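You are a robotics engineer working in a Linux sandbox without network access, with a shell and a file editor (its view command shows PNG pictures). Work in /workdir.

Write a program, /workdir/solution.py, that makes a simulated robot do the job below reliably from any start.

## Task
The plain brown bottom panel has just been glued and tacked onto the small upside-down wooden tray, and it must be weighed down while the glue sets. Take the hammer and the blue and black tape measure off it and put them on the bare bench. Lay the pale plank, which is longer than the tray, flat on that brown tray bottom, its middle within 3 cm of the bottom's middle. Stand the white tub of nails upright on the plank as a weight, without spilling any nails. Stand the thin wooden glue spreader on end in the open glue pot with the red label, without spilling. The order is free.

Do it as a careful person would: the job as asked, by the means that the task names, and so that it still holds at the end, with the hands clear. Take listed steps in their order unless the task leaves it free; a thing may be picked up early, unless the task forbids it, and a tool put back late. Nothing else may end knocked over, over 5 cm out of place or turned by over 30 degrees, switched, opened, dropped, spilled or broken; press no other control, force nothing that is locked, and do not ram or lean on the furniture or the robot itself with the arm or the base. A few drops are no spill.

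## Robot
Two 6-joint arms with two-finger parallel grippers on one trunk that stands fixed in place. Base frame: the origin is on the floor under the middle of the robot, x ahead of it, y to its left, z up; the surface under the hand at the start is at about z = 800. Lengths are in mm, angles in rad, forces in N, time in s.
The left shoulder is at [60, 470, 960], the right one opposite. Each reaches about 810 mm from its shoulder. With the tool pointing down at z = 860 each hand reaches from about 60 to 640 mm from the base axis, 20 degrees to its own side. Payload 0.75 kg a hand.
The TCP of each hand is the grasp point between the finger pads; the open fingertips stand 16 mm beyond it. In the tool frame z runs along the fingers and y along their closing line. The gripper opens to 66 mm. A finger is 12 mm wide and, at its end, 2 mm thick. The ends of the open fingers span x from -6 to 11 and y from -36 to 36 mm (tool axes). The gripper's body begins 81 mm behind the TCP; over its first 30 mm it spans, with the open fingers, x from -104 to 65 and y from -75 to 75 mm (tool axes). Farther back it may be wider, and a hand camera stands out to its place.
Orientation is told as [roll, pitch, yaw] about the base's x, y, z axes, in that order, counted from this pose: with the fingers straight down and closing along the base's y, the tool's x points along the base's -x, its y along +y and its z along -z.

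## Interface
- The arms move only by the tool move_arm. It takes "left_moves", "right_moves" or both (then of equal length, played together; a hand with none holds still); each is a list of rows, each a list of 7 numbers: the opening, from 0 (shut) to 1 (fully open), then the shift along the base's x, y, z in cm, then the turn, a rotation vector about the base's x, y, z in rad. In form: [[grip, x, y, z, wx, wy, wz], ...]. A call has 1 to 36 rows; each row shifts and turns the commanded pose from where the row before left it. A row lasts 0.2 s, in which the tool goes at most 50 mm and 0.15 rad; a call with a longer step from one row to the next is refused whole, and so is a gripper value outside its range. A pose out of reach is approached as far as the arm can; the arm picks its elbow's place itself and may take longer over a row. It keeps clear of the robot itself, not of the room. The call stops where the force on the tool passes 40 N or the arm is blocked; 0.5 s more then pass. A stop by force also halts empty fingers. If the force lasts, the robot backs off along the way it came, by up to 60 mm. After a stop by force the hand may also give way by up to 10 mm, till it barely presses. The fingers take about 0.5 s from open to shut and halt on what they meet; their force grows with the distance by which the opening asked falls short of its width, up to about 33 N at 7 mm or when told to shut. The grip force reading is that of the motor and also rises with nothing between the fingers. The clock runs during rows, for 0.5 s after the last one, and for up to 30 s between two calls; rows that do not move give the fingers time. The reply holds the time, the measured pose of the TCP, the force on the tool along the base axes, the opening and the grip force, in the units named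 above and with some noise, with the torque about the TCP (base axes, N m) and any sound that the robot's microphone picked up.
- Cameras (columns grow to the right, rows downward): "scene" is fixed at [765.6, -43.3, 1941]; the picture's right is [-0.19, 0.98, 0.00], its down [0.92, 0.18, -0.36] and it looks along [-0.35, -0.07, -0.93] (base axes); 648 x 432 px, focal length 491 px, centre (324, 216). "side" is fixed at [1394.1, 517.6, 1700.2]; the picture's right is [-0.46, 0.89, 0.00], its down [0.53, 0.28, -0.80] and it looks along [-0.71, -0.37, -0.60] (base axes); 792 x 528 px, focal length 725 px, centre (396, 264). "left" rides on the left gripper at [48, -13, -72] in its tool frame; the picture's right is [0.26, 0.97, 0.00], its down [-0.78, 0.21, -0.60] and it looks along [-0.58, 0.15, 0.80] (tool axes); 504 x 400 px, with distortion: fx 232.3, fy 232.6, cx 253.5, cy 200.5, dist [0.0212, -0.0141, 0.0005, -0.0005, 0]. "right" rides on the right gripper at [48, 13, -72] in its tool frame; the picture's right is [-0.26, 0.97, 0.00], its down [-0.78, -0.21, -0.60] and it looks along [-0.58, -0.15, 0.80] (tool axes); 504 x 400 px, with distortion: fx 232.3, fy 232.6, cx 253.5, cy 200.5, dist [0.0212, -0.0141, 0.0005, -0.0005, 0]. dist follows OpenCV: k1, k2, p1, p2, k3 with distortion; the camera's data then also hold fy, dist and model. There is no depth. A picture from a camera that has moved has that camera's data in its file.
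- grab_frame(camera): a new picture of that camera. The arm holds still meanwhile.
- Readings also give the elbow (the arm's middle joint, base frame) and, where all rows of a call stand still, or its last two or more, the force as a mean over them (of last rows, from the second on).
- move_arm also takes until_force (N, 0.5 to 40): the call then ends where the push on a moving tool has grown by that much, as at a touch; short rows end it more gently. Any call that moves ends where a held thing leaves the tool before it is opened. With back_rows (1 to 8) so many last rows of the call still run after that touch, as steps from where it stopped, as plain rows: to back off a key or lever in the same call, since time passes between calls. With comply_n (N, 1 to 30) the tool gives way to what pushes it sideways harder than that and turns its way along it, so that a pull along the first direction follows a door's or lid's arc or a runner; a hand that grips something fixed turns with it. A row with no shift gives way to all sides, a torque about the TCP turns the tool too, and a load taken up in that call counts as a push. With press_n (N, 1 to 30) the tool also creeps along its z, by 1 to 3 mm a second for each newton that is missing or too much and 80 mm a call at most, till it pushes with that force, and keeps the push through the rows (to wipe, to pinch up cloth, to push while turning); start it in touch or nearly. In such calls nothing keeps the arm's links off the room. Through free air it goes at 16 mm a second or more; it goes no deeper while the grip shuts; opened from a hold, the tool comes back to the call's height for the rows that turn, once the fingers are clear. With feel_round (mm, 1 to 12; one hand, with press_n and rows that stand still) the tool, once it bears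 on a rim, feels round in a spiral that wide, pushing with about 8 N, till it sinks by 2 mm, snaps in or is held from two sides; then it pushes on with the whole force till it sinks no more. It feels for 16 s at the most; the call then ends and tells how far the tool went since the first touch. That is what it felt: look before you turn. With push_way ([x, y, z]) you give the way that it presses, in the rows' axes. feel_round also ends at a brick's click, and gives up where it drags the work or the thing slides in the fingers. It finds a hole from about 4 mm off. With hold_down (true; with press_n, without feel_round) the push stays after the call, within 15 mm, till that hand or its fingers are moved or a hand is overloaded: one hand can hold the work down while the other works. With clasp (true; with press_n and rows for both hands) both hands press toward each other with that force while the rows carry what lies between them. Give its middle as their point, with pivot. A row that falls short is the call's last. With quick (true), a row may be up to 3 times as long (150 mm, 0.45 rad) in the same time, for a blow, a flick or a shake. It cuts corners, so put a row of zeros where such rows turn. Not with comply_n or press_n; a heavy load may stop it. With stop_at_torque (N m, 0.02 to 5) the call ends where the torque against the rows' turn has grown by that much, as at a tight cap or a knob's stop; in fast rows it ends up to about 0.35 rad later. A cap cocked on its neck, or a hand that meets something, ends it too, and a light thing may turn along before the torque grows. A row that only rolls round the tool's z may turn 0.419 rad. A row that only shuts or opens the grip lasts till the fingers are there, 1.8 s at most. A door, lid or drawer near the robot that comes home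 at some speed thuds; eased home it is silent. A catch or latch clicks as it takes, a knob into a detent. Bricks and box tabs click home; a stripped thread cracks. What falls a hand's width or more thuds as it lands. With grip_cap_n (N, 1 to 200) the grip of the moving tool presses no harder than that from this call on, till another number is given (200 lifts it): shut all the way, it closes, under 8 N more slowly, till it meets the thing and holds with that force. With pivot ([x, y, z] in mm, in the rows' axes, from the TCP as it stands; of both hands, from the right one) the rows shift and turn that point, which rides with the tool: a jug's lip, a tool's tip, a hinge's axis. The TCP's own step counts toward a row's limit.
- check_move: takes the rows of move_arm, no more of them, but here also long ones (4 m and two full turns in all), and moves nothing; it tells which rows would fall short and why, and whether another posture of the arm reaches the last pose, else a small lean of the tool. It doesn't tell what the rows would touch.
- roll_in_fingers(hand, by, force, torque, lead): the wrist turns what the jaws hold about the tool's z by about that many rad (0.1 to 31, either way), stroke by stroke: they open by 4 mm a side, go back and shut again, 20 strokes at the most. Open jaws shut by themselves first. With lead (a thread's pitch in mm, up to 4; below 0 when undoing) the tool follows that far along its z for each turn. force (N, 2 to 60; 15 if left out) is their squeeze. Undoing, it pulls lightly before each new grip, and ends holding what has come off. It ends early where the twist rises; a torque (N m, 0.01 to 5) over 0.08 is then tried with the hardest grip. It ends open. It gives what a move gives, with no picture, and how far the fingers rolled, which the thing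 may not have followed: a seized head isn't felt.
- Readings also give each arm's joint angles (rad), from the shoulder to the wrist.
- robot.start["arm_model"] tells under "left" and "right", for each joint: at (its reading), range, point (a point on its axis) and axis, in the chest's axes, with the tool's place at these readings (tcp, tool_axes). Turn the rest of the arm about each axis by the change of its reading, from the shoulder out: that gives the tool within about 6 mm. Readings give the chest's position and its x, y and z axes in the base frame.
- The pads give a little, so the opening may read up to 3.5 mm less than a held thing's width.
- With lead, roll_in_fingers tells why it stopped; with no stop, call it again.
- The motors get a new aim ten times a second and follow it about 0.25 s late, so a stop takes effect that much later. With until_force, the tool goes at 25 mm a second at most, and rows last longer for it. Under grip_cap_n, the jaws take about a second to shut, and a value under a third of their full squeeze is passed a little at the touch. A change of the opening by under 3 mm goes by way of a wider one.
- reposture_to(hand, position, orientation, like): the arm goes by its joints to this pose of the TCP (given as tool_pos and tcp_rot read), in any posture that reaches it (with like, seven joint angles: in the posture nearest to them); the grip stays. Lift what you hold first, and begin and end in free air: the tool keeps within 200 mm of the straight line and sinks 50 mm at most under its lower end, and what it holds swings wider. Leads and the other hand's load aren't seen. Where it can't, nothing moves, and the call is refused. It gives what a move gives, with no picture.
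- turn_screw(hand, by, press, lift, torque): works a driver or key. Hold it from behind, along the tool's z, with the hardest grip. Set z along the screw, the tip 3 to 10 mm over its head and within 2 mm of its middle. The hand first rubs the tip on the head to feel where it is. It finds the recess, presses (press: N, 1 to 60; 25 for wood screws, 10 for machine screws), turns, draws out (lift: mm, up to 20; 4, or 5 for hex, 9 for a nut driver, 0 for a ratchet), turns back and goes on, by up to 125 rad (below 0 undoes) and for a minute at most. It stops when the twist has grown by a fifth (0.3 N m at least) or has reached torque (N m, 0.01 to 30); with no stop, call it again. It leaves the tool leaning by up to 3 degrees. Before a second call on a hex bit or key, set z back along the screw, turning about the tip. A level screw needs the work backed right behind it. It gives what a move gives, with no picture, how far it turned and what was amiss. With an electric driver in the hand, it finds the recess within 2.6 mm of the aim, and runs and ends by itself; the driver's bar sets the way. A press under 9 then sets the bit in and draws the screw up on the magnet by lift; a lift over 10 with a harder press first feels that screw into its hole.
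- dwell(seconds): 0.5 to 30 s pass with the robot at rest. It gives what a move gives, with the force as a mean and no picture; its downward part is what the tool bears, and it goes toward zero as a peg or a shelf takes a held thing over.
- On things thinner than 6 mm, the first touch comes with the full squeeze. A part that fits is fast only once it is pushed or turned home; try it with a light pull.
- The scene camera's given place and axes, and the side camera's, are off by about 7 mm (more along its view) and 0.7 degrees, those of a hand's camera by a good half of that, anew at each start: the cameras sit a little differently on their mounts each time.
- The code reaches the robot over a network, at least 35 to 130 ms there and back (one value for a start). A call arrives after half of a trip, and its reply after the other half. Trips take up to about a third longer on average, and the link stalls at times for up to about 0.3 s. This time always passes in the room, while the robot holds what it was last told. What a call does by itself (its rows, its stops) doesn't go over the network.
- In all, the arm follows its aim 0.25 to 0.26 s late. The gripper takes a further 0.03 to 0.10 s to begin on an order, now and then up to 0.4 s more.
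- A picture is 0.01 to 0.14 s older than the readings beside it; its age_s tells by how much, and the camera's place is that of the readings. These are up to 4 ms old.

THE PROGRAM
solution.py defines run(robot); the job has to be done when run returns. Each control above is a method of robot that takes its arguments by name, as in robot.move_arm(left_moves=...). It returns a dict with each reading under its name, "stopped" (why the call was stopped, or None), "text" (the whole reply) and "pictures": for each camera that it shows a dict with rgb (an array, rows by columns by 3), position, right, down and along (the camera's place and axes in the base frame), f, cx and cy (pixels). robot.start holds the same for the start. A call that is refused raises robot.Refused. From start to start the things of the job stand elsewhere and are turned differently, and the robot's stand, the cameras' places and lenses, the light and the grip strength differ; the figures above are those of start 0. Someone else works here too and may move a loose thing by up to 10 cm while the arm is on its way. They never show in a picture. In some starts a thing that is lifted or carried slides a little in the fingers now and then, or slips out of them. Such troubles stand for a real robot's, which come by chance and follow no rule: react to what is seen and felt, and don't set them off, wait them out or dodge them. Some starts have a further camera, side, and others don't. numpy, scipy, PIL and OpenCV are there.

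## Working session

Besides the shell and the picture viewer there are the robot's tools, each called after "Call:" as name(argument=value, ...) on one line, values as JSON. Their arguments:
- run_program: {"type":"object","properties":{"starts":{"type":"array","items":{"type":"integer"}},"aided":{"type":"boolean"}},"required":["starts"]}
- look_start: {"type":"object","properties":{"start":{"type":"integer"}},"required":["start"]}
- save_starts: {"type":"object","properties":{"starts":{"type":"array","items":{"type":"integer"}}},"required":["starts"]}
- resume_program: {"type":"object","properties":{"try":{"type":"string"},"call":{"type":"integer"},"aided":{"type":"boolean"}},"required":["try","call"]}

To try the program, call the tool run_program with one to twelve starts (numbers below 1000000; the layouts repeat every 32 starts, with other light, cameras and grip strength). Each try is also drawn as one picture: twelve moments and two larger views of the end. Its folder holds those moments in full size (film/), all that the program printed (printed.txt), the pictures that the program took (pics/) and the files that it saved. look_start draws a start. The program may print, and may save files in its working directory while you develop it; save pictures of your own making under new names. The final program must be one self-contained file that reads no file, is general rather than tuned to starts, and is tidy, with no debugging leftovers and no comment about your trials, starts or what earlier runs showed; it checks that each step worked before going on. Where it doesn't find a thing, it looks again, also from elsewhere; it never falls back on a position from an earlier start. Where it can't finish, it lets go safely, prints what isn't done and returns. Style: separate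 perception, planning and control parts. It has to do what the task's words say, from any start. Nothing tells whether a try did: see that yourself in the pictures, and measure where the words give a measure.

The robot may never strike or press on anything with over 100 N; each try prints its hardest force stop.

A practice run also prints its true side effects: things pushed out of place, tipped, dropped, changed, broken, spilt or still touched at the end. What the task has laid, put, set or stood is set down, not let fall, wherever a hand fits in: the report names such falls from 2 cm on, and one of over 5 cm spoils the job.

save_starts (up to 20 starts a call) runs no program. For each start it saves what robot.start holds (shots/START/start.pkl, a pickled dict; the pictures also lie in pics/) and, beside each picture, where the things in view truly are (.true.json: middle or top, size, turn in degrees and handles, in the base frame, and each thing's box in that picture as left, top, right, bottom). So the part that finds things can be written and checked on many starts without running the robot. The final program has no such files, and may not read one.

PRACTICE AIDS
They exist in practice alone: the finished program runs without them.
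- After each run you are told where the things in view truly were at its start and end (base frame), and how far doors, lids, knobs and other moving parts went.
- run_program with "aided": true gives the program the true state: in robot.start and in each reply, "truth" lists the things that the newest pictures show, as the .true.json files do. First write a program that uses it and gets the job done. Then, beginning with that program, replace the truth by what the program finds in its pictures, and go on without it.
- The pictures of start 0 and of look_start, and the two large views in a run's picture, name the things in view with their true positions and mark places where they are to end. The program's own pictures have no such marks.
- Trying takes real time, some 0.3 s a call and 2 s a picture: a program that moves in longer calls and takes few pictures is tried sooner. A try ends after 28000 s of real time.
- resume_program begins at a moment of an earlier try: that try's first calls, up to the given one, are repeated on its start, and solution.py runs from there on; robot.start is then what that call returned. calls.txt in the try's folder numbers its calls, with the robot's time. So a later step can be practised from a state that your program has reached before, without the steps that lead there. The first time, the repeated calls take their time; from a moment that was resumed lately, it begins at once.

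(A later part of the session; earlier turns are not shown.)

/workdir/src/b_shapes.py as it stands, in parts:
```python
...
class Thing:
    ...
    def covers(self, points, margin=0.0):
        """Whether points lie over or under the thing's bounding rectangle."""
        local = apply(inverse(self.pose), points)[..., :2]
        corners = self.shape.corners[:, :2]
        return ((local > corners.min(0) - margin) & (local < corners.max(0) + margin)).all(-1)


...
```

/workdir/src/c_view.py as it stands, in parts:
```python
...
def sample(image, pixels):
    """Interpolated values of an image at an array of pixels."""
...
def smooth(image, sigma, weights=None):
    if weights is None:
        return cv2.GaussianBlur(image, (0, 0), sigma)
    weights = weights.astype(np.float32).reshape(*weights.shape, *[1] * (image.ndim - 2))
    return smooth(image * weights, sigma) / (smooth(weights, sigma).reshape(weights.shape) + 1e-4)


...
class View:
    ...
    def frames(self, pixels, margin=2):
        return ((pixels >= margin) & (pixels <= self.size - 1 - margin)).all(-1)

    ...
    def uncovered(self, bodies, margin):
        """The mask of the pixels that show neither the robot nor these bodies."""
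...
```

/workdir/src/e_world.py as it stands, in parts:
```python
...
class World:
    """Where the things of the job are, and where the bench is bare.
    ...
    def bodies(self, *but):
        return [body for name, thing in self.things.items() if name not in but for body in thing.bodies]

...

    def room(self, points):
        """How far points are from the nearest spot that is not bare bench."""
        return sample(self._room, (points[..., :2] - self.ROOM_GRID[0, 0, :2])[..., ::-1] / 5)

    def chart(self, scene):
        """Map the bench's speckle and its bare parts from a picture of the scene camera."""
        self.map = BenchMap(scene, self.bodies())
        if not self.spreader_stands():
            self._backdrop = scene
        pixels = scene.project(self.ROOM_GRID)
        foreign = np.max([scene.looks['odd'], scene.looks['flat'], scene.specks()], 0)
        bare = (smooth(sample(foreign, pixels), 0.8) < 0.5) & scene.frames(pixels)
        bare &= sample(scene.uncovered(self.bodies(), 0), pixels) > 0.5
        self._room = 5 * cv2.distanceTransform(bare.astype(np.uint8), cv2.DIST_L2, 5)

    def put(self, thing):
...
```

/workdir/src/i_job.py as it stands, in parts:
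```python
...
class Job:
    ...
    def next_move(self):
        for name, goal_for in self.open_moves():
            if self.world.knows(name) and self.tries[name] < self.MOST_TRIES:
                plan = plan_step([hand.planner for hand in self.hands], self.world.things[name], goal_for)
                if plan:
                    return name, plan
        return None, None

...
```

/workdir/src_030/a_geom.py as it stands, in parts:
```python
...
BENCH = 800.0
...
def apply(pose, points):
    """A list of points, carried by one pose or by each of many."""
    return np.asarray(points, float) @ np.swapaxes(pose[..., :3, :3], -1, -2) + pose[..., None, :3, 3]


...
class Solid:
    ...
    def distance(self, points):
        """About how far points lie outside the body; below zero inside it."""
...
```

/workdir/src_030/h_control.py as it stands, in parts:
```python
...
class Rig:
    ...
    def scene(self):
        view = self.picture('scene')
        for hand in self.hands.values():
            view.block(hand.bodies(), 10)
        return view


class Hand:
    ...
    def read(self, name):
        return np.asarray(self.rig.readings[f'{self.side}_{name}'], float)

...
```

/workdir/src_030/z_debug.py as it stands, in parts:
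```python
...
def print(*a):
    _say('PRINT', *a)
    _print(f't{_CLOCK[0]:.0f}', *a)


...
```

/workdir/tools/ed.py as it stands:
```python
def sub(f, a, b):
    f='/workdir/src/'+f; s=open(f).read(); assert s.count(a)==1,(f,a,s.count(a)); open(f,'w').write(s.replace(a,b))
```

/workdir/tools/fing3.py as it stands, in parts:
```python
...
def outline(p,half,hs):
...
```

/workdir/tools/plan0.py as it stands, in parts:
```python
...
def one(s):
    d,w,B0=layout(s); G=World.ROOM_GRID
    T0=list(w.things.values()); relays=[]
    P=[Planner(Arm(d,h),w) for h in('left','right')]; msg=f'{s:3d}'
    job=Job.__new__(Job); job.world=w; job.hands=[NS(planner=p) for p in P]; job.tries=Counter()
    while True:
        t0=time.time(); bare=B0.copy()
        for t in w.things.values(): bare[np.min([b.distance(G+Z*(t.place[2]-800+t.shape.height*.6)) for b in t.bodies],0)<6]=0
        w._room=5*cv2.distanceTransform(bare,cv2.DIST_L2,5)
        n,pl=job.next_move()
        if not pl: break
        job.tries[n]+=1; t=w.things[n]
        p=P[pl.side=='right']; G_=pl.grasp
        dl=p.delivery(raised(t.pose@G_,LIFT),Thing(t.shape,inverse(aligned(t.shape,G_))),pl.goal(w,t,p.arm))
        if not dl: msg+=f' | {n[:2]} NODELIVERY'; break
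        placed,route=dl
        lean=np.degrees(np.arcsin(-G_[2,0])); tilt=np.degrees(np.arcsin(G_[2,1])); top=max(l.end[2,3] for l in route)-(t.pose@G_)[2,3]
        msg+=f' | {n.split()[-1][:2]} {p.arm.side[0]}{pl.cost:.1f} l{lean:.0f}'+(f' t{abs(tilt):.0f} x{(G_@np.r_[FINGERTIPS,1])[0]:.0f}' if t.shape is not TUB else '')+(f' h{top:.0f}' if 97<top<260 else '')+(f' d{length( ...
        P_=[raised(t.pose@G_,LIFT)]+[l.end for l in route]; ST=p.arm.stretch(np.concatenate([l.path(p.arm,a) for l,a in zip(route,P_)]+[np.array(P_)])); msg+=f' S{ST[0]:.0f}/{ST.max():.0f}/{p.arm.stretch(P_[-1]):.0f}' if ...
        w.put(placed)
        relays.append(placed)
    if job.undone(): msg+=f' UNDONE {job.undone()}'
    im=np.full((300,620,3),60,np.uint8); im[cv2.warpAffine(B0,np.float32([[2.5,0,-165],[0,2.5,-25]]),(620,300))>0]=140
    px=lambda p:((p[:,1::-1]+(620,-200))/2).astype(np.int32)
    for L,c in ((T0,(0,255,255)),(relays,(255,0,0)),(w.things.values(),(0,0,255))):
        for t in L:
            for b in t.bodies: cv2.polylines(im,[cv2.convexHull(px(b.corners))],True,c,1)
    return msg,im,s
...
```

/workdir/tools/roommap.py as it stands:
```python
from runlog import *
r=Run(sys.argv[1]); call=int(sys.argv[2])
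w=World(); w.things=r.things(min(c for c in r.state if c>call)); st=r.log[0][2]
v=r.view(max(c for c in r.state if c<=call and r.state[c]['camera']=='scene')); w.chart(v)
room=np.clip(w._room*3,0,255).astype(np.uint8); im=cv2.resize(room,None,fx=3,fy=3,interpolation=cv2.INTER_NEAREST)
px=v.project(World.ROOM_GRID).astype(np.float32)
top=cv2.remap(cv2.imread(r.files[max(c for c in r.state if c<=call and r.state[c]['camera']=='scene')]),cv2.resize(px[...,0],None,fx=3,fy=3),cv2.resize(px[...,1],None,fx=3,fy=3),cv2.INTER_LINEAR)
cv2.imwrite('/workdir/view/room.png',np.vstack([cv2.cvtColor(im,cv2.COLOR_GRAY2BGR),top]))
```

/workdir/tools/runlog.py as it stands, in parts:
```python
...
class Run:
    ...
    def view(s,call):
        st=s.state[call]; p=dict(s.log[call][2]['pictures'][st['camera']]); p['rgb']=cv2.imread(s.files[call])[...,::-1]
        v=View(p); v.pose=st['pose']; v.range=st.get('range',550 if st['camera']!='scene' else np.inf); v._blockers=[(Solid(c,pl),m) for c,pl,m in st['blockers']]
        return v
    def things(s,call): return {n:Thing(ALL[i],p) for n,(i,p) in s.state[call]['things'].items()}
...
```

View /workdir/view/room.png

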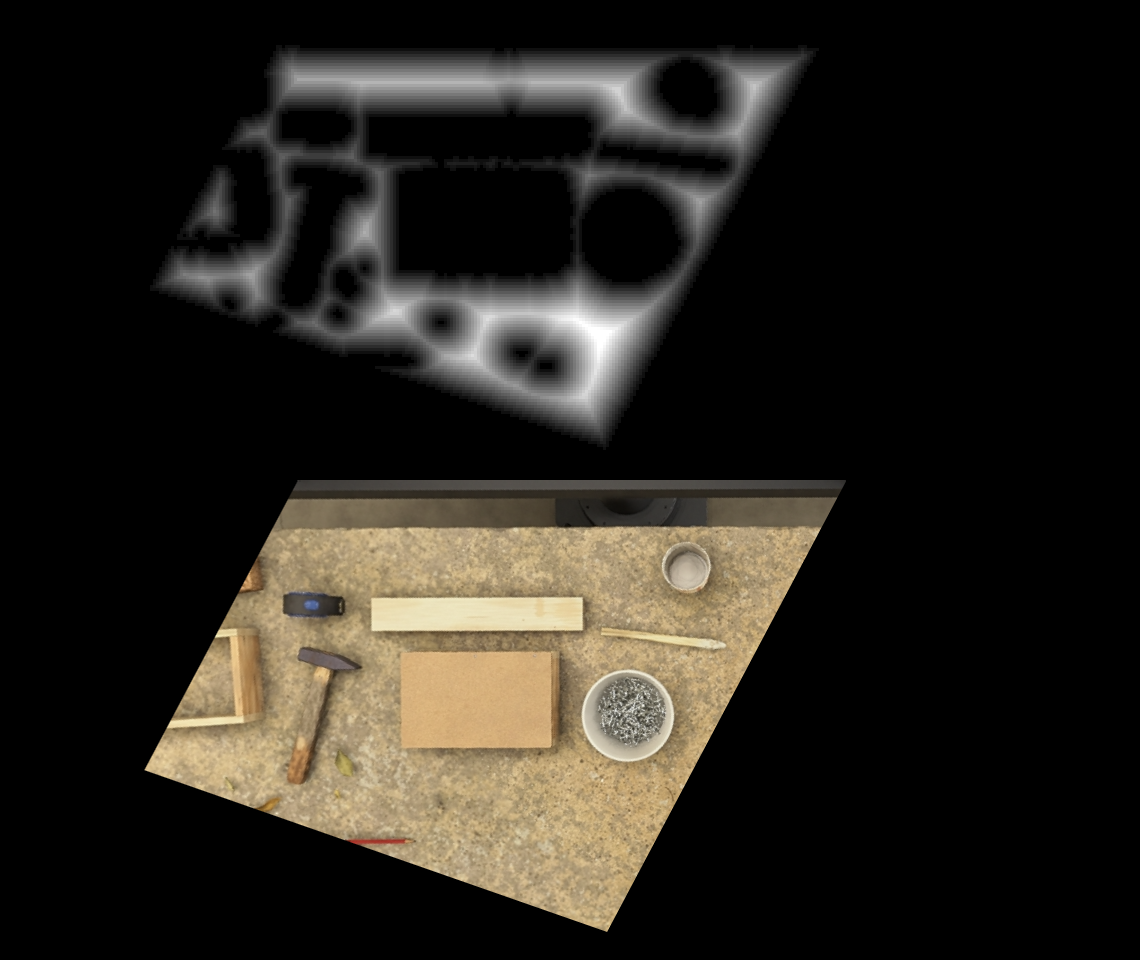

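```bash
cd /workdir && grep -n "def uncovered" -A16 src/c_view.py; grep -n "def specks" -A10 src/c_view.py; grep -n "_room\|\.room(" -r src tools/*.py | grep -v "plank_room"; cat tools/ed.py; cat tools/build.py; cat src/z_debug.py
```

```text
90:    def uncovered(self, bodies, margin):
91-        """The mask of the pixels that show neither the robot nor these bodies."""
92-        mask = np.ones(self.size[::-1], np.uint8)
93-        for body, extra in self._blockers + [(body.at(inverse(self.pose)), 0) for body in bodies]:
94-            corners = (body.corners[:, None] + (margin + extra) * np.r_[np.eye(3), -np.eye(3)]).reshape(-1, 3)
95-            pixels = self.project(corners[corners[:, 2] > 3], np.eye(4))
96-            if len(pixels) > 2:
97-                cv2.fillConvexPoly(mask, cv2.convexHull(pixels.astype(np.int32)), 0)
98-        return mask.astype(np.float32)
99-
100-    def bench_pixels(self):
101-        """Pixels that most likely show the bench."""
102-        pixels = self.project(level_grid((320, -900), (1100, 900), 6).reshape(-1, 3))
103-        pixels = pixels[self.frames(pixels)]
104-        pixels = pixels[sample(self.tones, pixels)[:, 0] > np.log(85)]
105-        return pixels if len(pixels) > 200 else level_grid((0, 0), self.size, 8)[..., :2].reshape(-1, 2)
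106-
137:    def specks(self):
138-        """An image of how far small spots, such as bits of leaf, stand out in colour from the bench's speckle."""
139-        detail = smooth(self.tones - tones_of(cv2.medianBlur(self.rgb, 15)), 1.0)
140-        usual = sample(detail, self.bench_pixels())
141-        for _ in range(4):
142-            whitening = np.linalg.cholesky(np.linalg.inv(np.cov(usual.T))).astype(np.float32)
143-            usual = usual[length(usual @ whitening) < 3.5]
144-        return ramp(length(detail @ whitening), 4, 8)
145-
146-    def gradients(self, sigma):
147-        """The gradients of the three tones, in units of what the bench's speckle gives."""
src/e_world.py:47:        self.map = self._room = self._backdrop = None
src/e_world.py:90:        return sample(self._room, (points[..., :2] - self.ROOM_GRID[0, 0, :2])[..., ::-1] / 5)
src/e_world.py:101:        self._room = 5 * cv2.distanceTransform(bare.astype(np.uint8), cv2.DIST_L2, 5)
src/g_plan.py:138:    poses = poses[world.room(apply(poses, [shape.middle])[..., 0, :]) > 20]
src/g_plan.py:151:    room = world.room(apply(poses, outline[outline[:, 2] < 25])).min(-1)
tools/junk2.py:4:    G=level_grid((280,-620),(760,620),3); ok=(w.room(G)>15); px=v.project(G[ok]); out=[]
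tools/junk3.py:5:    G=level_grid((230,-720),(800,650),2.2); a=sample(v.rgb,v.project(G)); room=w.room(G); 
tools/junk3.py:6:    v.specks=lambda:0*v.tones[...,0]; w0=World(); w0.things=w.things; w0.chart(v); room0=w0.room(G)
tools/junk3.py:8:    return a[...,::-1].copy(),[(t['size'][0],float(w.room(np.array([np.r_[f(t['centre']),803]]))[0])) for t in small(r)]
tools/junk4.py:4:    G=level_grid((280,-620),(760,620),2); ok=(w.room(G)>15); px=v.project(G[ok])
tools/plan0.py:21:        w._room=5*cv2.distanceTransform(bare,cv2.DIST_L2,5)
tools/roommap.py:5:room=np.clip(w._room*3,0,255).astype(np.uint8); im=cv2.resize(room,None,fx=3,fy=3,interpolation=cv2.INTER_NEAREST)
tools/world0.py:22:    im=sample(v.rgb,v.project(World.ROOM_GRID))[...,::-1].copy(); im[w._room<1]=im[w._room<1]*0.5+np.array([0,0,127]); im[w._room>20]=im[w._room>20]*0.8+np.array([0,50,0])
def sub(f, a, b):
    f='/workdir/src/'+f; s=open(f).read(); assert s.count(a)==1,(f,a,s.count(a)); open(f,'w').write(s.replace(a,b))
import glob,re,sys
parts=[]
for f in sorted(glob.glob('/workdir/src/*.py')):
    if 'z_debug' in f and 'final' in sys.argv: continue
    s=re.sub(r'^from [a-z]_\w+ import \*\n','',open(f).read(),flags=re.M)
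    parts.append(s.strip('\n')+'\n')
open('/workdir/solution.py','w').write('\n\n'.join(parts))
print(sum(p.count('\n') for p in parts),'lines')


# ---------------- development only ----------------
import os, pickle, time, traceback
np.set_printoptions(suppress=True, linewidth=200, precision=1)
_LOG, _STATES, _LINES = [], [], []
_CLOCK = [0.0]
_ALL = [shape for shapes in SHAPES.values() for shape in shapes] + [SPREADER_IN_POT]


def _slim(reply):
    reply = dict(reply)
    reply['pictures'] = {k: {a: b for a, b in v.items() if a != 'rgb'} for k, v in reply.get('pictures', {}).items()}
    return reply


class _Recorder:
    def __init__(self, robot):
        self._robot, self.start, self.Refused = robot, robot.start, robot.Refused
        _LOG.append(('start', {}, _slim(robot.start)))

    def __getattr__(self, name):
        def call(**kw):
            reply = getattr(self._robot, name)(**kw)
            _LOG.append((name, kw, _slim(reply)))
            _CLOCK[0] = reply.get('time_s', _CLOCK[0])
            if reply.get('stopped'):
                _say('STOPPED', reply['stopped'], '|', reply['text'][:300].replace('\n', ' '))
            for line in reply.get('text', '').split('\n'):
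                if 'sound' in line or 'heard' in line or 'thud' in line:
                    _say('SOUND', line)
            return reply
        return call


def _say(*a):
    _LINES.append(f'[{len(_LOG) - 1} t{_CLOCK[0]:.0f}] ' + ' '.join(map(str, a)))


_print = print


def print(*a):
    _say('PRINT', *a)
    _print(f't{_CLOCK[0]:.0f}', *a)


def _six(d):
    return np.r_[d[:3], np.degrees(d[3:])]


def _wrap(owner, name, after):
    inner = getattr(owner, name) if owner else globals()[name]

    def outer(*a, **k):
        result = inner(*a, **k)
        after(result, *a, **k)
        return result
    setattr(owner, name, outer) if owner else globals().__setitem__(name, outer)


def _truth(name):
    for _, _, reply in _LOG[::-1]:
        if 'truth' in reply:
            for t in reply['truth']:
                if t['name'] == name and 'centre' in t:
                    return f"TRUE {t['centre']} yaw {t['yaw']} tilt {t.get('tilt')} z {t.get('foot_top_z')}"
            break
    return ''


def _place(t):
    return f'{t.name[:9]} {apply(t.pose, [t.shape.middle])[0].round()} {np.degrees(heading(t.pose)):.0f}'


def _state(view, world, hand=None):
    _STATES.append(dict(
        call=len(_LOG) - 1, camera=hand.side if hand else 'scene', pose=view.pose, range=view.range,
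        blockers=[(b.corners, b.planes, m) for b, m in view._blockers],
        things={n: (_ALL.index(t.shape), t.pose) for n, t in world.things.items()},
        **(dict(mount=hand.mount, opening=hand.opening, load=hand.load and (_ALL.index(hand.load.shape), hand.load.pose)) if hand else {})))
    if hand and hand.load:
        t = world.things[hand.load.name]
        _say('HELD', _place(t), 'tilt', round(np.degrees(np.arccos(np.clip(t.pose[2, 2], -1, 1))), 1), _truth(t.name), 'open', hand.opening)


_wrap(Hand, 'look', lambda v, h: _state(v, h.world, h))
_wrap(Rig, 'scene', lambda v, rig: _state(v, rig.world))
_wrap(Hand, 'send', lambda r, h, steps: _say('   send', h.side[0], len(steps), _six(np.sum(steps, 0)), '->', h.pose[:3, 3], 'F', h.read('contact_force'), 'open', h.opening))
_wrap(Arm, 'learn', lambda r, arm, reading, true, cov: _say('  learn', arm.side[0], _six(difference(reading, true)), 'left over', _six(difference(arm.true(reading), true))))
_wrap(BenchMap, 'locate', lambda r, *a: r is None and _say('  locate FAILED'))
_wrap(None, 'locate_mount', lambda r, v, m, o: _say('  mount', None if r is None else _six(difference(m, r))))
_wrap(World, 'find', lambda r, w, names, views, *a: names and _say('find', [_place(w.things[n]) if w.knows(n) else n + ' MISSING' for n in names]))
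_wrap(World, 'track', lambda r, w, names, views, *a: _say('track lost', list(w.lost), [_place(t) for t in w.things.values()]))
_wrap(None, 'plan_step', lambda r, p, t, g: _say('PLAN', t.name, g.__name__, r and (r.side, float(round(r.cost, 1)), 'tips', apply(r.grasp, [FINGERTIPS])[0], 'z', r.grasp[:3, 2] * 10, 'direct', r.goal is g)))
_wrap(Hand, 'take', lambda r, h, t, g: _say('TAKEN', t.name, 'open', h.opening, 'grip', h.read('grasp_force')))
_wrap(None, 'change', lambda r, *a: _say('change', round(r, 2)))
_wrap(None, 'has_swung', lambda r, *a: _say('swung', r))
_wrap(Hand, 'settle', lambda r, h, pose, tol, *a: _say('  settled', tol, round(h.miss(pose), 1)))
_wrap(Hand, 'lower', lambda r, h, pose: _say('LOWERED', _six(difference(pose, h.pose)), _place(h.world.things[h.load.name])))
_run = run


def run(robot):
    try:
        _run(_Recorder(robot))
    except Exception:
        traceback.print_exc()
        _say(traceback.format_exc())
    print('cpu', round(time.process_time()), 'calls', len(_LOG))
    if 'REPLAY' not in os.environ:
        pickle.dump((_LOG, _STATES), open('log.pkl', 'wb'))
        open('debug.txt', 'w').write('\n'.join(_LINES) + '\n')
```

```bash
cd /workdir && cp -r src src_035 && grep -n "def covers" -A8 src/*.py && cd tools && python3 - <<'E'
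from ed import sub
sub('e_world.py',"""        self.map = self._room = self._backdrop = None
""","""        self.map = self._backdrop = None
        self._rooms = {}
""")
sub('e_world.py',"""    def room(self, points):
        \"\"\"How far points are from the nearest spot that is not bare bench.\"\"\"
        return sample(self._room, (points""","""    def room(self, name, points):
        \"\"\"How far points are from the nearest spot that is not bare bench, once the named thing is lifted.\"\"\"
        return sample(self._rooms[name], (points""")
sub('e_world.py',"""        bare = (smooth(sample(foreign, pixels), 0.8) < 0.5) & scene.frames(pixels)
        bare &= sample(scene.uncovered(self.bodies(), 0), pixels) > 0.5
        self._room = 5 * cv2.distanceTransform(bare.astype(np.uint8), cv2.DIST_L2, 5)
""","""        plain = smooth(sample(foreign, pixels), 0.8) < 0.5
        for name, thing in self.things.items():
            beneath = thing.covers(self.ROOM_GRID, 20) & (name not in self.fallen)
            in_view = scene.frames(pixels) & (sample(scene.uncovered(self.bodies(name), 0), pixels) > 0.5)
            bare = (plain | beneath) & in_view
            self._rooms[name] = 5 * cv2.distanceTransform(bare.astype(np.uint8), cv2.DIST_L2, 5)
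""")
sub('g_plan.py',"world.room(apply(poses, [shape.middle])","world.room(thing.name, apply(poses, [shape.middle])")
sub('g_plan.py',"world.room(apply(poses, outline[","world.room(thing.name, apply(poses, outline[")
E
sed -i 's/w\._room\*3/w._rooms[sys.argv[3]]*3/' roommap.py; cat ../src/b_shapes.py | sed -n 1,167p
```

```text
src/b_shapes.py:61:    def covers(self, points, margin=0.0):
src/b_shapes.py-62-        """Whether points lie over or under the thing's bounding rectangle."""
src/b_shapes.py-63-        local = apply(inverse(self.pose), points)[..., :2]
src/b_shapes.py-64-        corners = self.shape.corners[:, :2]
src/b_shapes.py-65-        return ((local > corners.min(0) - margin) & (local < corners.max(0) + margin)).all(-1)
src/b_shapes.py-66-
src/b_shapes.py-67-
src/b_shapes.py-68-def extruded(outline, axis, low, high):
src/b_shapes.py-69-    return np.concatenate([np.insert(np.array(outline, float), axis, end, axis=1) for end in (low, high)])
from a_geom import *


# ======================================================================================
# Models of the things and of the gripper
# ======================================================================================

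class Shape:
    """A kind of thing as it rests. Its origin lies in its foot, x runs along it and z up.

    bodies    convex parts
    marks     (look, points, weight): how level parts of it and of its surroundings look
    period    the turn about z after which it looks the same; 0 if it is round
    rims      closed lines that show as edges from above
    labels    marks on its sides
    balance   the x of its centre of mass
    """

    def __init__(self, name, bodies, marks, period, rims=(), labels=(), balance=0.0):
        self.name, self.marks, self.period, self.rims, self.labels = name, marks, period, rims, labels
        self.balance = balance
        self.bodies = [Solid(corners) for corners in bodies]
        self.corners = np.concatenate(bodies)
        self.skin = np.concatenate([body.skin(16) for body in self.bodies])
        self.middle = (self.corners.min(0) + self.corners.max(0)) / 2
        self.height = self.corners[:, 2].max()
        self.radius = length(self.corners[:, :2]).max()


class Thing:
    """A shape in a pose."""

    def __init__(self, shape, pose):
        self.shape, self.pose = shape, pose
        self.name = shape.name
        self.place = pose[:3, 3]
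        self.bodies = [body.at(pose) for body in shape.bodies]
        self.middle = apply(pose, [shape.middle])[0]
        self.top = max(body.high[2] for body in self.bodies)
        self.leans = pose[2, 2] < 0.9995

    @property
    def skin(self):
        return apply(self.pose, self.shape.skin)

    def apart(self, other):
        """How far the thing is from where another one of its kind is, turning counted in."""
        if other.shape is not self.shape:
            return np.inf
        turned = wrapped(heading(other.pose) - heading(self.pose), self.shape.period) if self.shape.period else 0
        lever = length(self.shape.corners - self.shape.middle).max() / 2
        return length(other.middle - self.middle) + abs(turned) * lever

    def levelled(self):
        """The thing turned level about its middle."""
        return Thing(self.shape, frame(about(Z, heading(self.pose)), self.middle) @ shift(-self.shape.middle))

    def overlaps(self, other):
        return self.covers(other.skin, 3).any()

    def covers(self, points, margin=0.0):
        """Whether points lie over or under the thing's bounding rectangle."""
        local = apply(inverse(self.pose), points)[..., :2]
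        corners = self.shape.corners[:, :2]
        return ((local > corners.min(0) - margin) & (local < corners.max(0) + margin)).all(-1)


def extruded(outline, axis, low, high):
    return np.concatenate([np.insert(np.array(outline, float), axis, end, axis=1) for end in (low, high)])


def hammer_shape(side):
    head = [(-10.5, -40), (10.5, -40), (10.5, 22), (1.5, 56), (-1.5, 56), (-10.5, 22)]
    handle = [(-13.5, 7), (-8, 1), (8, 1), (13.5, 7), (13.5, 16), (8, 22), (-8, 22), (-13.5, 16)]
    mirror = np.array([1, side, 1])
    return Shape('hammer', [extruded(head, 2, 1, 22) * mirror, extruded(handle, 0, 11, 208)], [
        ('steel', patch((-6, 6), (-26, 34), 22) * mirror, 0.51),
        ('steel', box((-7, 7), (-36, -33, -30), [22]) * mirror, 0.24),
        ('steel', box((-8, 8), (46, 49, 52), [22]) * mirror, -0.3),
        ('steel', patch((20, 200), (-9, 9), 22), -0.6),
        ('steel', patch((-32, -22), (-34, 34), 12), -0.6),
        ('brown', patch((160, 202), (-8, 8), 22), 0.3)], 2 * np.pi, balance=26)


def toppled_tape_shape(side):
    """The tape measure on its side, with x towards its crown; on side 1 its belt clip is up."""
    outline = [(-33.5, -32), (-30, -36), (-18, -36), (-3.5, -35), (9.5, -33), (18.5, -28.5), (26, -21), (31, -12),
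               (33.5, 0), (33.5, 9), (32, 18), (25, 27), (15.5, 31), (2.5, 34), (-13.5, 36), (-31, 36), (-33.5, 32.5)]
    mirror = np.array([1, side, 1])
    return Shape('tape measure', [extruded(outline, 2, 2, 29) * mirror], [
        ('blue', box((-8, 0, 8), (-23, -19, 15, 19), [30]) * mirror, 0.6),
        ('blue', patch((-12, 20), (-8, 6), 31) * mirror, -0.2 * side),
        ('black', box((-29, -25, -21), (-31, -27, 27, 31), [29]), 0.5),
        ('black', ring(48, 56, 15), -1.0)], 2 * np.pi)


def spreader_shape(on_edge):
    """The glue spreader lying flat or on its edge, with x towards its gluey end."""
    outline = [(-103.5, -7), (58, -8.5), (80, -9), (103.5, -3), (103.5, 3), (80, 9), (58, 8.5), (-103.5, 7)]
    body = extruded(outline, 1, -3.5, 3.5) + 8.5 * Z if on_edge else extruded(outline, 2, 1, 8)
    top = 15 if on_edge else 8
    return Shape('glue spreader', [body], [
        ('ridge', patch((-96, 96), (-3, 3), top - 1, 3), 1.0),
        ('ridge', patch((-96, 96), (11, 17), 4, 3), -0.5),
        ('ridge', patch((-96, 96), (-17, -11), 4, 3), -0.5),
        ('whiter', patch((66, 96), (-3, 3), top, 3), 0.7),
        ('whiter', patch((-96, 40), (-3, 3), top, 3), -0.7),
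        ('black', band(104, 8, 0, 10), -1.5),
        ('odd', band(114, 20, 0, 12), -1.2)], 2 * np.pi)


TAPE_OUTLINE = [(-34, 0), (34, 0)] + [(34 * np.cos(a), 33 + 34 * np.sin(a)) for a in np.linspace(0, np.pi, 11)]
TUB_RIM, TUB_WALL, TUB_SLOPE = 72.0, 67.5, 0.22
POT_FLOOR = 5.0

TRAY = Shape('tray', [box((-118.5, 118.5), (-75.5, 75.5), (0, 52))], [
    ('brown', patch((-112, 112), (-69, 69), 52), 1.2),
    ('brown', band(136, 93, 26, 12), -1.8)], np.pi, [rectangle(118.5, 75.5, 52)])
PLANK = Shape('plank', [box((-171.5, 171.5), (-27, 27), (0, 20))], [
    ('pale', patch((-166, 166), (-21, 21), 20), 1.0),
    ('pale', band(177, 33, 20, 8), -1.0)], np.pi, [rectangle(171.5, 27, 20)])
HAMMERS = [hammer_shape(1), hammer_shape(-1)]
TAPE = Shape('tape measure', [extruded(TAPE_OUTLINE, 1, -17, 17)], [
    ('black', patch((-28, 28), (-12, 12), 45), 0.9),
    ('blue', patch((-28, 28), (-18, 18), 45), 0.5),
    ('black', band(44, 34, 33, 8), -1.0)], np.pi)
TOPPLED_TAPES = [toppled_tape_shape(1), toppled_tape_shape(-1)]
TUB = Shape('nail tub', [np.r_[circle(55, 0), circle(TUB_RIM, 51), circle(TUB_RIM, 54)]], [
    ('grey', ring(0, 68, 54), 0.7),
    ('rough', ring(0, 32, 22), 0.3),
    ('grey', ring(82, 92, 54), -0.8)], 0, [circle(TUB_RIM, 53)])
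POT = Shape('glue pot', [np.r_[circle(34.5, 0), circle(35.5, 116)]], [
    ('grey', ring(0, 30, 116), 0.6),
    ('line', circle(34.5, 116, 72), 1.2),
    ('line', ring(39, 44, 116), -0.6),
    ('line', ring(0, 30, 116), -0.6),
    ('rough', ring(0, 18, 116), -0.3)], 0, [circle(35, 116)],
    [('red', np.concatenate([circle(37.5, height) for height in range(20, 100, 8)]), 0.5)])
SPREADER_ON_EDGE = spreader_shape(True)
SPREADERS = [spreader_shape(False), SPREADER_ON_EDGE]
SPREADER_IN_POT = Shape('glue spreader', [np.r_[circle(32, POT.height, 12), circle(72, 210, 12)]], [], 0)
SHAPES = {'tray': [TRAY], 'plank': [PLANK], 'nail tub': [TUB], 'tape measure': [TAPE, *TOPPLED_TAPES],
          'hammer': HAMMERS, 'glue pot': [POT], 'glue spreader': SPREADERS}

FULL_OPENING = 66.0
FINGERTIPS, PADS = np.array([(3.4, 0, 16), (3.4, 0, 10)])
FINGER = Solid(np.r_[box((-1.5, 8.3), (0, 2.1), [16]), box((-20, 19), (5, 25), [-36])])
FINGER_ROOT = Solid(np.r_[box((-20, 19), (5, 25), [-36]), box((-24, 31), (3, 25), (-44, -58)),
                          box((-22, 22), (3, 24), [-81])])
PALM = [Solid(box((-28, 35), (-75, 75), (-105, -81))), Solid(box((-30, 30), (-30, 30), (-200, -105))),
        Solid(box((35, 65), (-28, 28), (-100, -66))), Solid(box((-106, -30), (-24, 24), (-140, -90)))]


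def finger_bodies(opening):
    """The two fingers in the tool's frame."""
    sides = [frame(np.diag([1.0, side, 1.0]), side * opening / 2 * Y) for side in (1, -1)]
    return [body.at(side) for side in sides for body in (FINGER, FINGER_ROOT)]


FINGER_SKIN = np.r_[FINGER.skin(7), FINGER_ROOT.skin(14)]
PALM_SKIN = np.concatenate([body.skin(20) for body in PALM])
BENCH_TOP = Solid(box((190, 1700), (-1300, 1300), (700, BENCH)))
ROBOT_DECK = Solid(box((-250, 186), (-620, 620), (700, 838)))


def finger_skin(opening):
    return np.concatenate([(FINGER_SKIN + opening / 2 * Y) * (1, side, 1) for side in (1, -1)])
```

```bash
cd /workdir/tools && export OMP_NUM_THREADS=1 && python3 - <<'E'
from ed import sub
sub('e_world.py',"""            beneath = thing.covers(self.ROOM_GRID, 20) & (name not in self.fallen)
            in_view = scene.frames(pixels) & (sample(scene.uncovered(self.bodies(name), 0), pixels) > 0.5)
            bare = (plain | beneath) & in_view
""","""            gaps = np.min([body.distance(self.ROOM_GRID + (thing.top - BENCH) * Z) for body in thing.bodies], 0)
            in_view = scene.frames(pixels) & (sample(scene.uncovered(self.bodies(name), 0), pixels) > 0.5)
            bare = in_view & (plain if name in self.fallen else plain | (gaps < 18))
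""")
E
python3 roommap.py 035_start40057 104 'nail tub'; time python3 halfturn.py 035_start40057 104 'nail tub' aside_goal | tail -22
python3 - <<'E'
from runlog import *
r=Run('035_start40057'); call=104
w=World(); w.things=r.things(min(c for c in r.state if c>call))
v=r.view(max(c for c in r.state if c<=call and r.state[c]['camera']=='scene'))
for i in range(2):
    t=time.time(); w.chart(v); print(time.time()-t)
E
```

```text
17.59 hold 0 z [ 1.5  7.2 -6.8] yaw 0.0 [ 700. -190.  800.] stretch 577.0 582.0 565.0 top 914.0
17.94 hold 1 z [ 3.3  6.6 -6.8] yaw 15.0 [ 700. -190.  800.] stretch 579.0 585.0 565.0 top 914.0
left places 1440 [1.9 1.9 1.9 1.9 1.9 1.9]
grasps 60
   0.0 [ 2.1 -0.6 -9.8] [-2.6 -9.7  0. ] [-59.5  15.9  27. ]
   0.0 [ 2.2 -0.  -9.8] [ 0. 10.  0.] [-61.6   0.   27. ]
   0.0 [ 1.9 -1.1 -9.8] [-5.  -8.7  0. ] [-53.3  30.8  27. ]
   0.0 [ 2.2 -0.  -9.8] [ -0. -10.   0.] [-61.6   0.   27. ]
   0.0 [ 2.1 -0.6 -9.8] [2.6 9.7 0. ] [-59.5  15.9  27. ]
   0.0 [ 1.1 -1.9 -9.8] [8.7 5.  0. ] [-30.8  53.3  27. ]
   0.0 [ 0.6 -2.1 -9.8] [-9.7 -2.6  0. ] [-15.9  59.5  27. ]
   0.0 [ 0.6 -2.1 -9.8] [9.7 2.6 0. ] [-15.9  59.5  27. ]
1.97 hold 5 z [ 1.1 -1.9 -9.8] yaw 0.0 [520. 140. 800.] stretch 509.0 509.0 479.0 top 867.0
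1.97 hold 10 z [ 1.5 -1.5 -9.8] yaw 0.0 [520. 140. 800.] stretch 503.0 503.0 471.0 top 867.0
1.97 hold 8 z [ 1.1 -1.9 -9.8] yaw 0.0 [520. 140. 800.] stretch 512.0 512.0 482.0 top 867.0
1.97 hold 11 z [ 1.5 -1.5 -9.8] yaw 0.0 [520. 140. 800.] stretch 502.0 502.0 470.0 top 867.0
1.98 hold 2 z [ 1.9 -1.1 -9.8] yaw 0.0 [520. 140. 800.] stretch 502.0 502.0 469.0 top 867.0
1.98 hold 7 z [ 0.6 -2.1 -9.8] yaw 0.0 [520. 140. 800.] stretch 524.0 524.0 495.0 top 867.0
1.98 hold 9 z [ 1.9 -1.1 -9.8] yaw 0.0 [520. 140. 800.] stretch 503.0 503.0 470.0 top 867.0
1.98 hold 6 z [ 0.6 -2.1 -9.8] yaw 0.0 [520. 140. 800.] stretch 529.0 529.0 500.0 top 867.0
1.98 hold 0 z [ 2.1 -0.6 -9.8] yaw 0.0 [520. 140. 800.] stretch 510.0 510.0 476.0 top 867.0
1.98 hold 4 z [ 2.1 -0.6 -9.8] yaw 0.0 [520. 140. 800.] stretch 513.0 513.0 479.0 top 867.0
0.3808310031890869
0.28670310974121094
real	0m3.807s
user	0m3.347s
sys	0m0.462s
```

View /workdir/view/room.png

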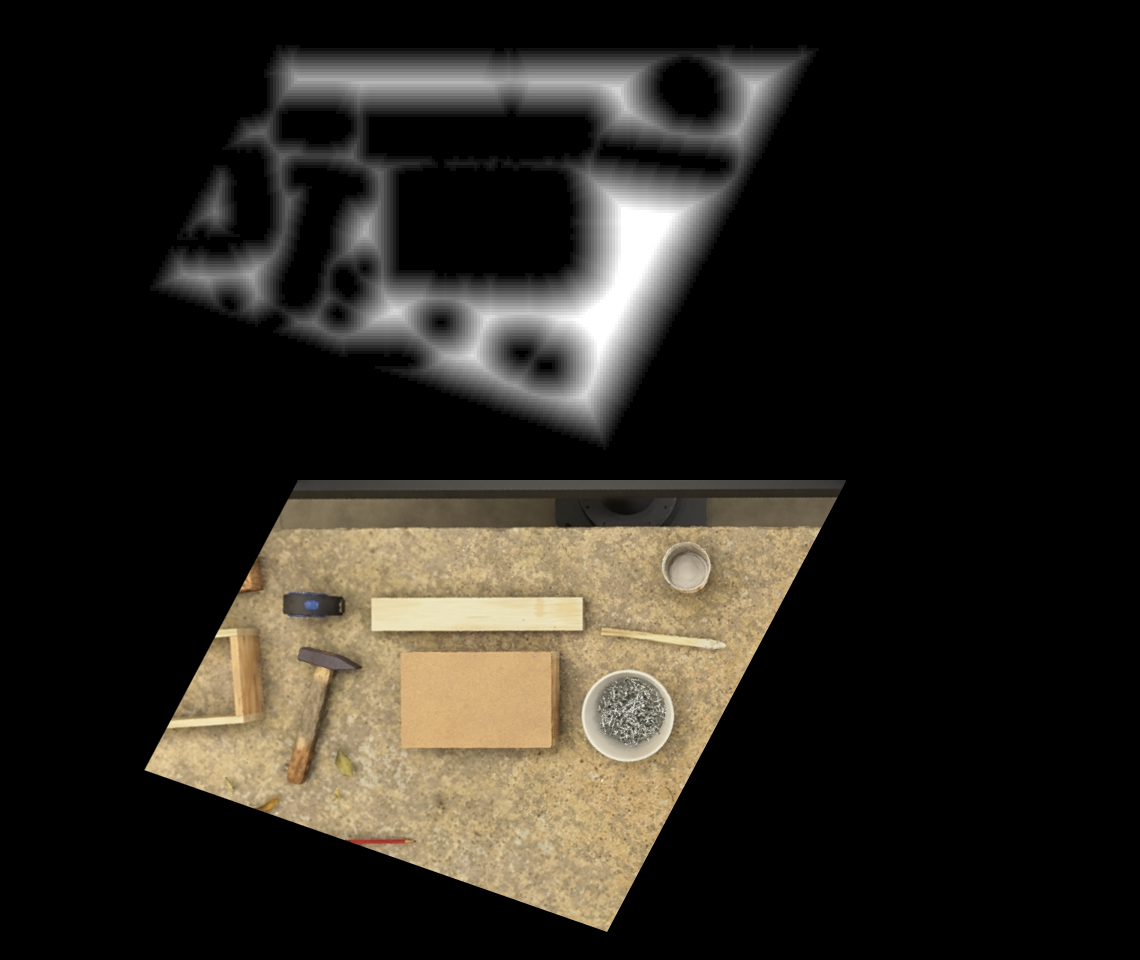

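```bash
cd /workdir/tools && export OMP_NUM_THREADS=1 && python3 - <<'E'
s=open('plan0.py').read()
a=s.index("        t0=time.time(); bare=B0.copy()"); b=s.index("        n,pl=job.next_move()")
s=s[:a]+"""        t0=time.time(); M={t.name:np.min([b.distance(G+Z*(t.place[2]-800+t.shape.height*.6)) for b in t.bodies],0)<6 for t in w.things.values()}
        w._rooms={n:5*cv2.distanceTransform((B0.astype(bool)&~np.any([m for k,m in M.items() if k!=n],0)).astype(np.uint8),cv2.DIST_L2,5) for n in M}
"""+s[b:]
open('plan0.py','w').write(s)
E
time timeout 570 python3 plan0.py
```

```text
  0 | me r4.1 l46 t0 x0 | ha l6.3 l-20 t0 x0 d255 S565/565/495 | pl l4.0 l-27 t11 x0 17s S499/570/570 | tu l0.9 l-19 | sp l2.0 l20 t0 x-42 S537/577/299
  1 | me r2.6 l34 t0 x0 | ha r12.0 l52 t0 x0 d313 S570/572/284 | pl r6.7 l-28 t0 x-45 21s S406/576/576 | tu l2.4 l-0 h99 9s | tu r1.2 l-27 S457/558/558 | sp l1.5 l30 t0 x-42
  2 | me r1.8 l-0 t0 x0 | ha r3.2 l-20 t0 x26 d249 S554/558/305 | pl r0.5 l-10 t0 x0 | tu l1.3 l-0 h99 | tu r0.2 l-0 | sp l1.6 l30 t0 x-42
  3 | me r2.2 l-20 t0 x0 | ha r5.9 l34 t6 x26 d264 S563/566/327 | pl r2.4 l-28 t0 x0 h151 S487/580/561 | tu l0.3 l-0 | sp l0.6 l30 t0 x-42
  4 | me r1.9 l-10 t0 x0 | ha r5.0 l-28 t6 x26 d265 S569/572/340 | pl r1.8 l-28 t0 x0 S435/567/567 | tu l1.5 l-27 S467/560/560 | sp l1.9 l10 t0 x-42
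  5 | me r2.7 l-20 t0 x0 | ha l5.9 l28 t0 x0 d358 S557/564/259 | pl r3.3 l-28 t0 x-15 S344/569/566 | tu l0.7 l-19 | sp l1.1 l30 t0 x-42 S539/575/362
  6 | me r3.4 l-0 t0 x0 | ha r6.1 l-20 t0 x0 d312 S560/560/479 | pl r2.9 l10 t11 x0 | tu l1.8 l19 h99 S549/566/543 | tu r0.2 l-0 | sp l2.8 l-0 t0 x-42 S464/564/428
  7 | me r1.9 l-0 t0 x0 | ha r3.5 l-28 t0 x26 d255 | pl r1.2 l20 t0 x0 | tu l1.3 l-0 h99 9s | tu r0.2 l-0 | sp l2.0 l10 t0 x-42
  8 | me r2.0 l-0 t0 x0 | ha r3.2 l-28 t0 x26 d266 S562/562/338 | pl r1.5 l20 t0 x0 S282/556/556 | tu l1.3 l-0 h99 10s | tu r0.1 l-0 | sp l1.1 l30 t0 x-42
  9 | me r2.6 l-10 t0 x0 | ha r9.0 l40 t0 x0 d277 S562/564/377 | pl r2.4 l-28 t0 x0 S381/560/560 | tu l1.4 l-0 | tu r0.2 l-0 | sp l0.7 l30 t0 x-42
 10 | me r1.9 l-0 t0 x0 | ha r3.0 l-28 t0 x26 d282 S558/558/342 | tu l1.1 l-0 | pl r1.0 l-20 t0 x0 | tu l0.7 l-19 | sp l2.7 l-0 t0 x-42
 11 | me r2.7 l-10 t0 x0 | ha l6.6 l40 t0 x0 h99 d283 S554/571/474 | pl r3.2 l-28 t0 x0 S371/562/562 | tu l1.4 l27 S450/562/562 | sp l1.0 l30 t0 x-42
 12 | me r2.0 l-0 t0 x0 | ha r4.0 l-28 t0 x26 d257 | pl r0.9 l-20 t0 x0 S359/559/559 | tu l3.5 l39 S452/571/571 | sp l1.5 l30 t0 x-42
 13 | me r2.0 l-0 t0 x0 | ha r3.6 l-28 t0 x26 d185 S558/558/412 | pl r2.6 l-20 t0 x0 S296/556/556 | tu l2.1 l19 h99 S554/571/455 | tu r0.1 l-0 | sp l1.2 l30 t0 x-42 S522/559/542
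 14 | me r3.1 l-0 t0 x0 | ha r5.7 l-20 t0 x26 d275 S560/567/547 | pl r0.7 l-20 t0 x0 | tu l1.3 l-0 h99 9s | tu r0.1 l-0 | sp l1.8 l10 t0 x-42
 15 | me r2.0 l-10 t0 x0 | ha r4.8 l-28 t0 x0 d250 S569/572/388 | tu l1.7 l-10 | pl r1.8 l-28 t0 x0 S346/569/569 | tu l1.2 l-0 | tu r0.1 l-0 S540/558/542 | sp l1.1 l20 t0 x-42 S497/562/301
 16 | me r2.1 l-20 t0 x0 | ha r6.8 l34 t6 x26 d266 S578/581/346 | tu l1.2 l-0 | pl r2.9 l-28 t0 x0 S447/576/576 | tu l0.9 l-19 | sp l1.4 l10 t0 x-42
 17 | me r2.6 l-10 t0 x0 | ha r4.4 l-28 t0 x26 d253 S563/563/470 | tu l0.4 l-0 | pl r2.6 l-10 t11 x0 S400/561/561 | tu l2.6 l33 S406/572/572 | sp l1.6 l30 t0 x-42
 18 | me r2.0 l-0 t0 x0 | ha r3.9 l-28 t0 x26 d248 S565/568/350 | pl r0.6 l-20 t0 x0 | tu l1.3 l-0 h99 11s | tu r0.1 l-0 | sp l2.6 l-0 t0 x-42
 19 | me r2.6 l-0 t0 x0 | ha r3.6 l-10 t0 x26 d281 | pl r2.8 l-0 t8 x0 | tu r3.6 l39 S557/569/461 | sp l0.7 l30 t0 x-42
 20 | me r1.8 l-0 t0 x0 | ha r4.1 l-28 t0 x26 d260 S564/564/330 | pl r1.5 l-20 t0 x0 S370/569/569 | tu l2.4 l33 S478/570/570 | sp l2.7 l-0 t0 x-58
 21 | me r2.1 l-20 t0 x0 | ha r6.0 l34 t6 x26 d268 S569/569/340 | tu l0.3 l-0 | pl r3.0 l-28 t0 x0 S362/569/569 | tu l1.2 l27 | sp l1.1 l30 t0 x-42
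 22 | me r2.2 l-0 t0 x0 | ha r2.9 l-28 t0 x26 d282 | tu l0.5 l-0 | pl r0.8 l20 t0 x0 h151 S364/572/550 | tu l0.6 l-10 S418/559/559 | sp l1.7 l10 t0 x-42
 23 | me r3.1 l-20 t0 x0 | ha r7.8 l34 t0 x0 d238 S563/563/522 | pl r2.4 l-28 t4 x0 S344/572/572 | tu l1.4 l-0 | tu r0.2 l-0 S547/565/549 | sp l0.7 l30 t0 x-42
 24 | me r1.9 l-10 t0 x0 | ha r5.9 l34 t6 x26 d277 S562/565/353 | pl r1.7 l-28 t0 x0 h151 S469/580/560 | tu l0.3 l-0 | sp l0.8 l30 t0 x-42
 25 | me r3.3 l-0 t0 x0 | ha r5.8 l-20 t0 x26 d373 S556/556/384 | tu l1.5 l-0 | pl r1.9 l-0 t8 x0 | tu l1.4 l-0 h99 9s | tu r0.2 l-0 | sp l2.2 l10 t0 x-42 S533/575/425
 26 | me r3.4 l-20 t0 x0 | ha l7.7 l46 t0 x0 d295 S557/557/285 | tu l1.4 l-0 | pl r3.9 l-28 t0 x-15 S390/573/573 | tu l3.9 l39 S484/577/577 | sp l3.6 l-0 t0 x-42
 27 | me r1.8 l-0 t0 x0 | ha r3.5 l-28 t0 x26 d261 S567/570/342 | pl r0.8 l-20 t0 x0 S400/557/557 | tu l3.7 l39 S463/574/574 | sp l0.6 l30 t0 x-42
 28 | me r3.0 l-10 t0 x0 | ha r7.1 l-28 t0 x26 d248 S571/571/473 | pl r1.9 l28 t4 x0 S315/558/555 | tu l2.0 l-0 h129 S533/584/556 | tu r0.2 l-0 | sp l0.6 l30 t0 x-42
 29 | me r2.1 l-10 t0 x0 | ha r5.6 l34 t6 x26 d271 S562/565/334 | tu l0.5 l-0 | pl r1.6 l-28 t0 x0 S508/571/571 | tu l1.3 l-27 S512/556/556 | sp l0.9 l20 t0 x-42
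 30 | me r3.2 l-0 t0 x0 | ha r5.7 l-20 t0 x26 d284 S564/564/533 | tu l1.6 l-0 | pl r2.7 l10 t11 x0 | tu l1.3 l-0 h99 12s | tu r0.1 l-0 | sp l1.8 l20 t0 x-42
 31 | me r2.6 l-20 t0 x0 | ha l2.1 l10 t0 x26 d267 | tu l3.1 l-0 | pl l2.8 l10 t8 x0 | tu l0.3 l-0 | sp l2.1 l10 t0 x-42
real	4m16.653s
user	7m53.594s
sys	0m23.041s
```

```bash
cd /workdir && python3 tools/build.py && python3 -c "
print([40992+32*(3*i+1)+L for i,L in enumerate([10,15,16,17,21,22,25,26,29,30,31,25])])"
```

```text
2106 lines
[41034, 41135, 41232, 41329, 41429, 41526, 41625, 41722, 41821, 41918, 42015, 42105]
```

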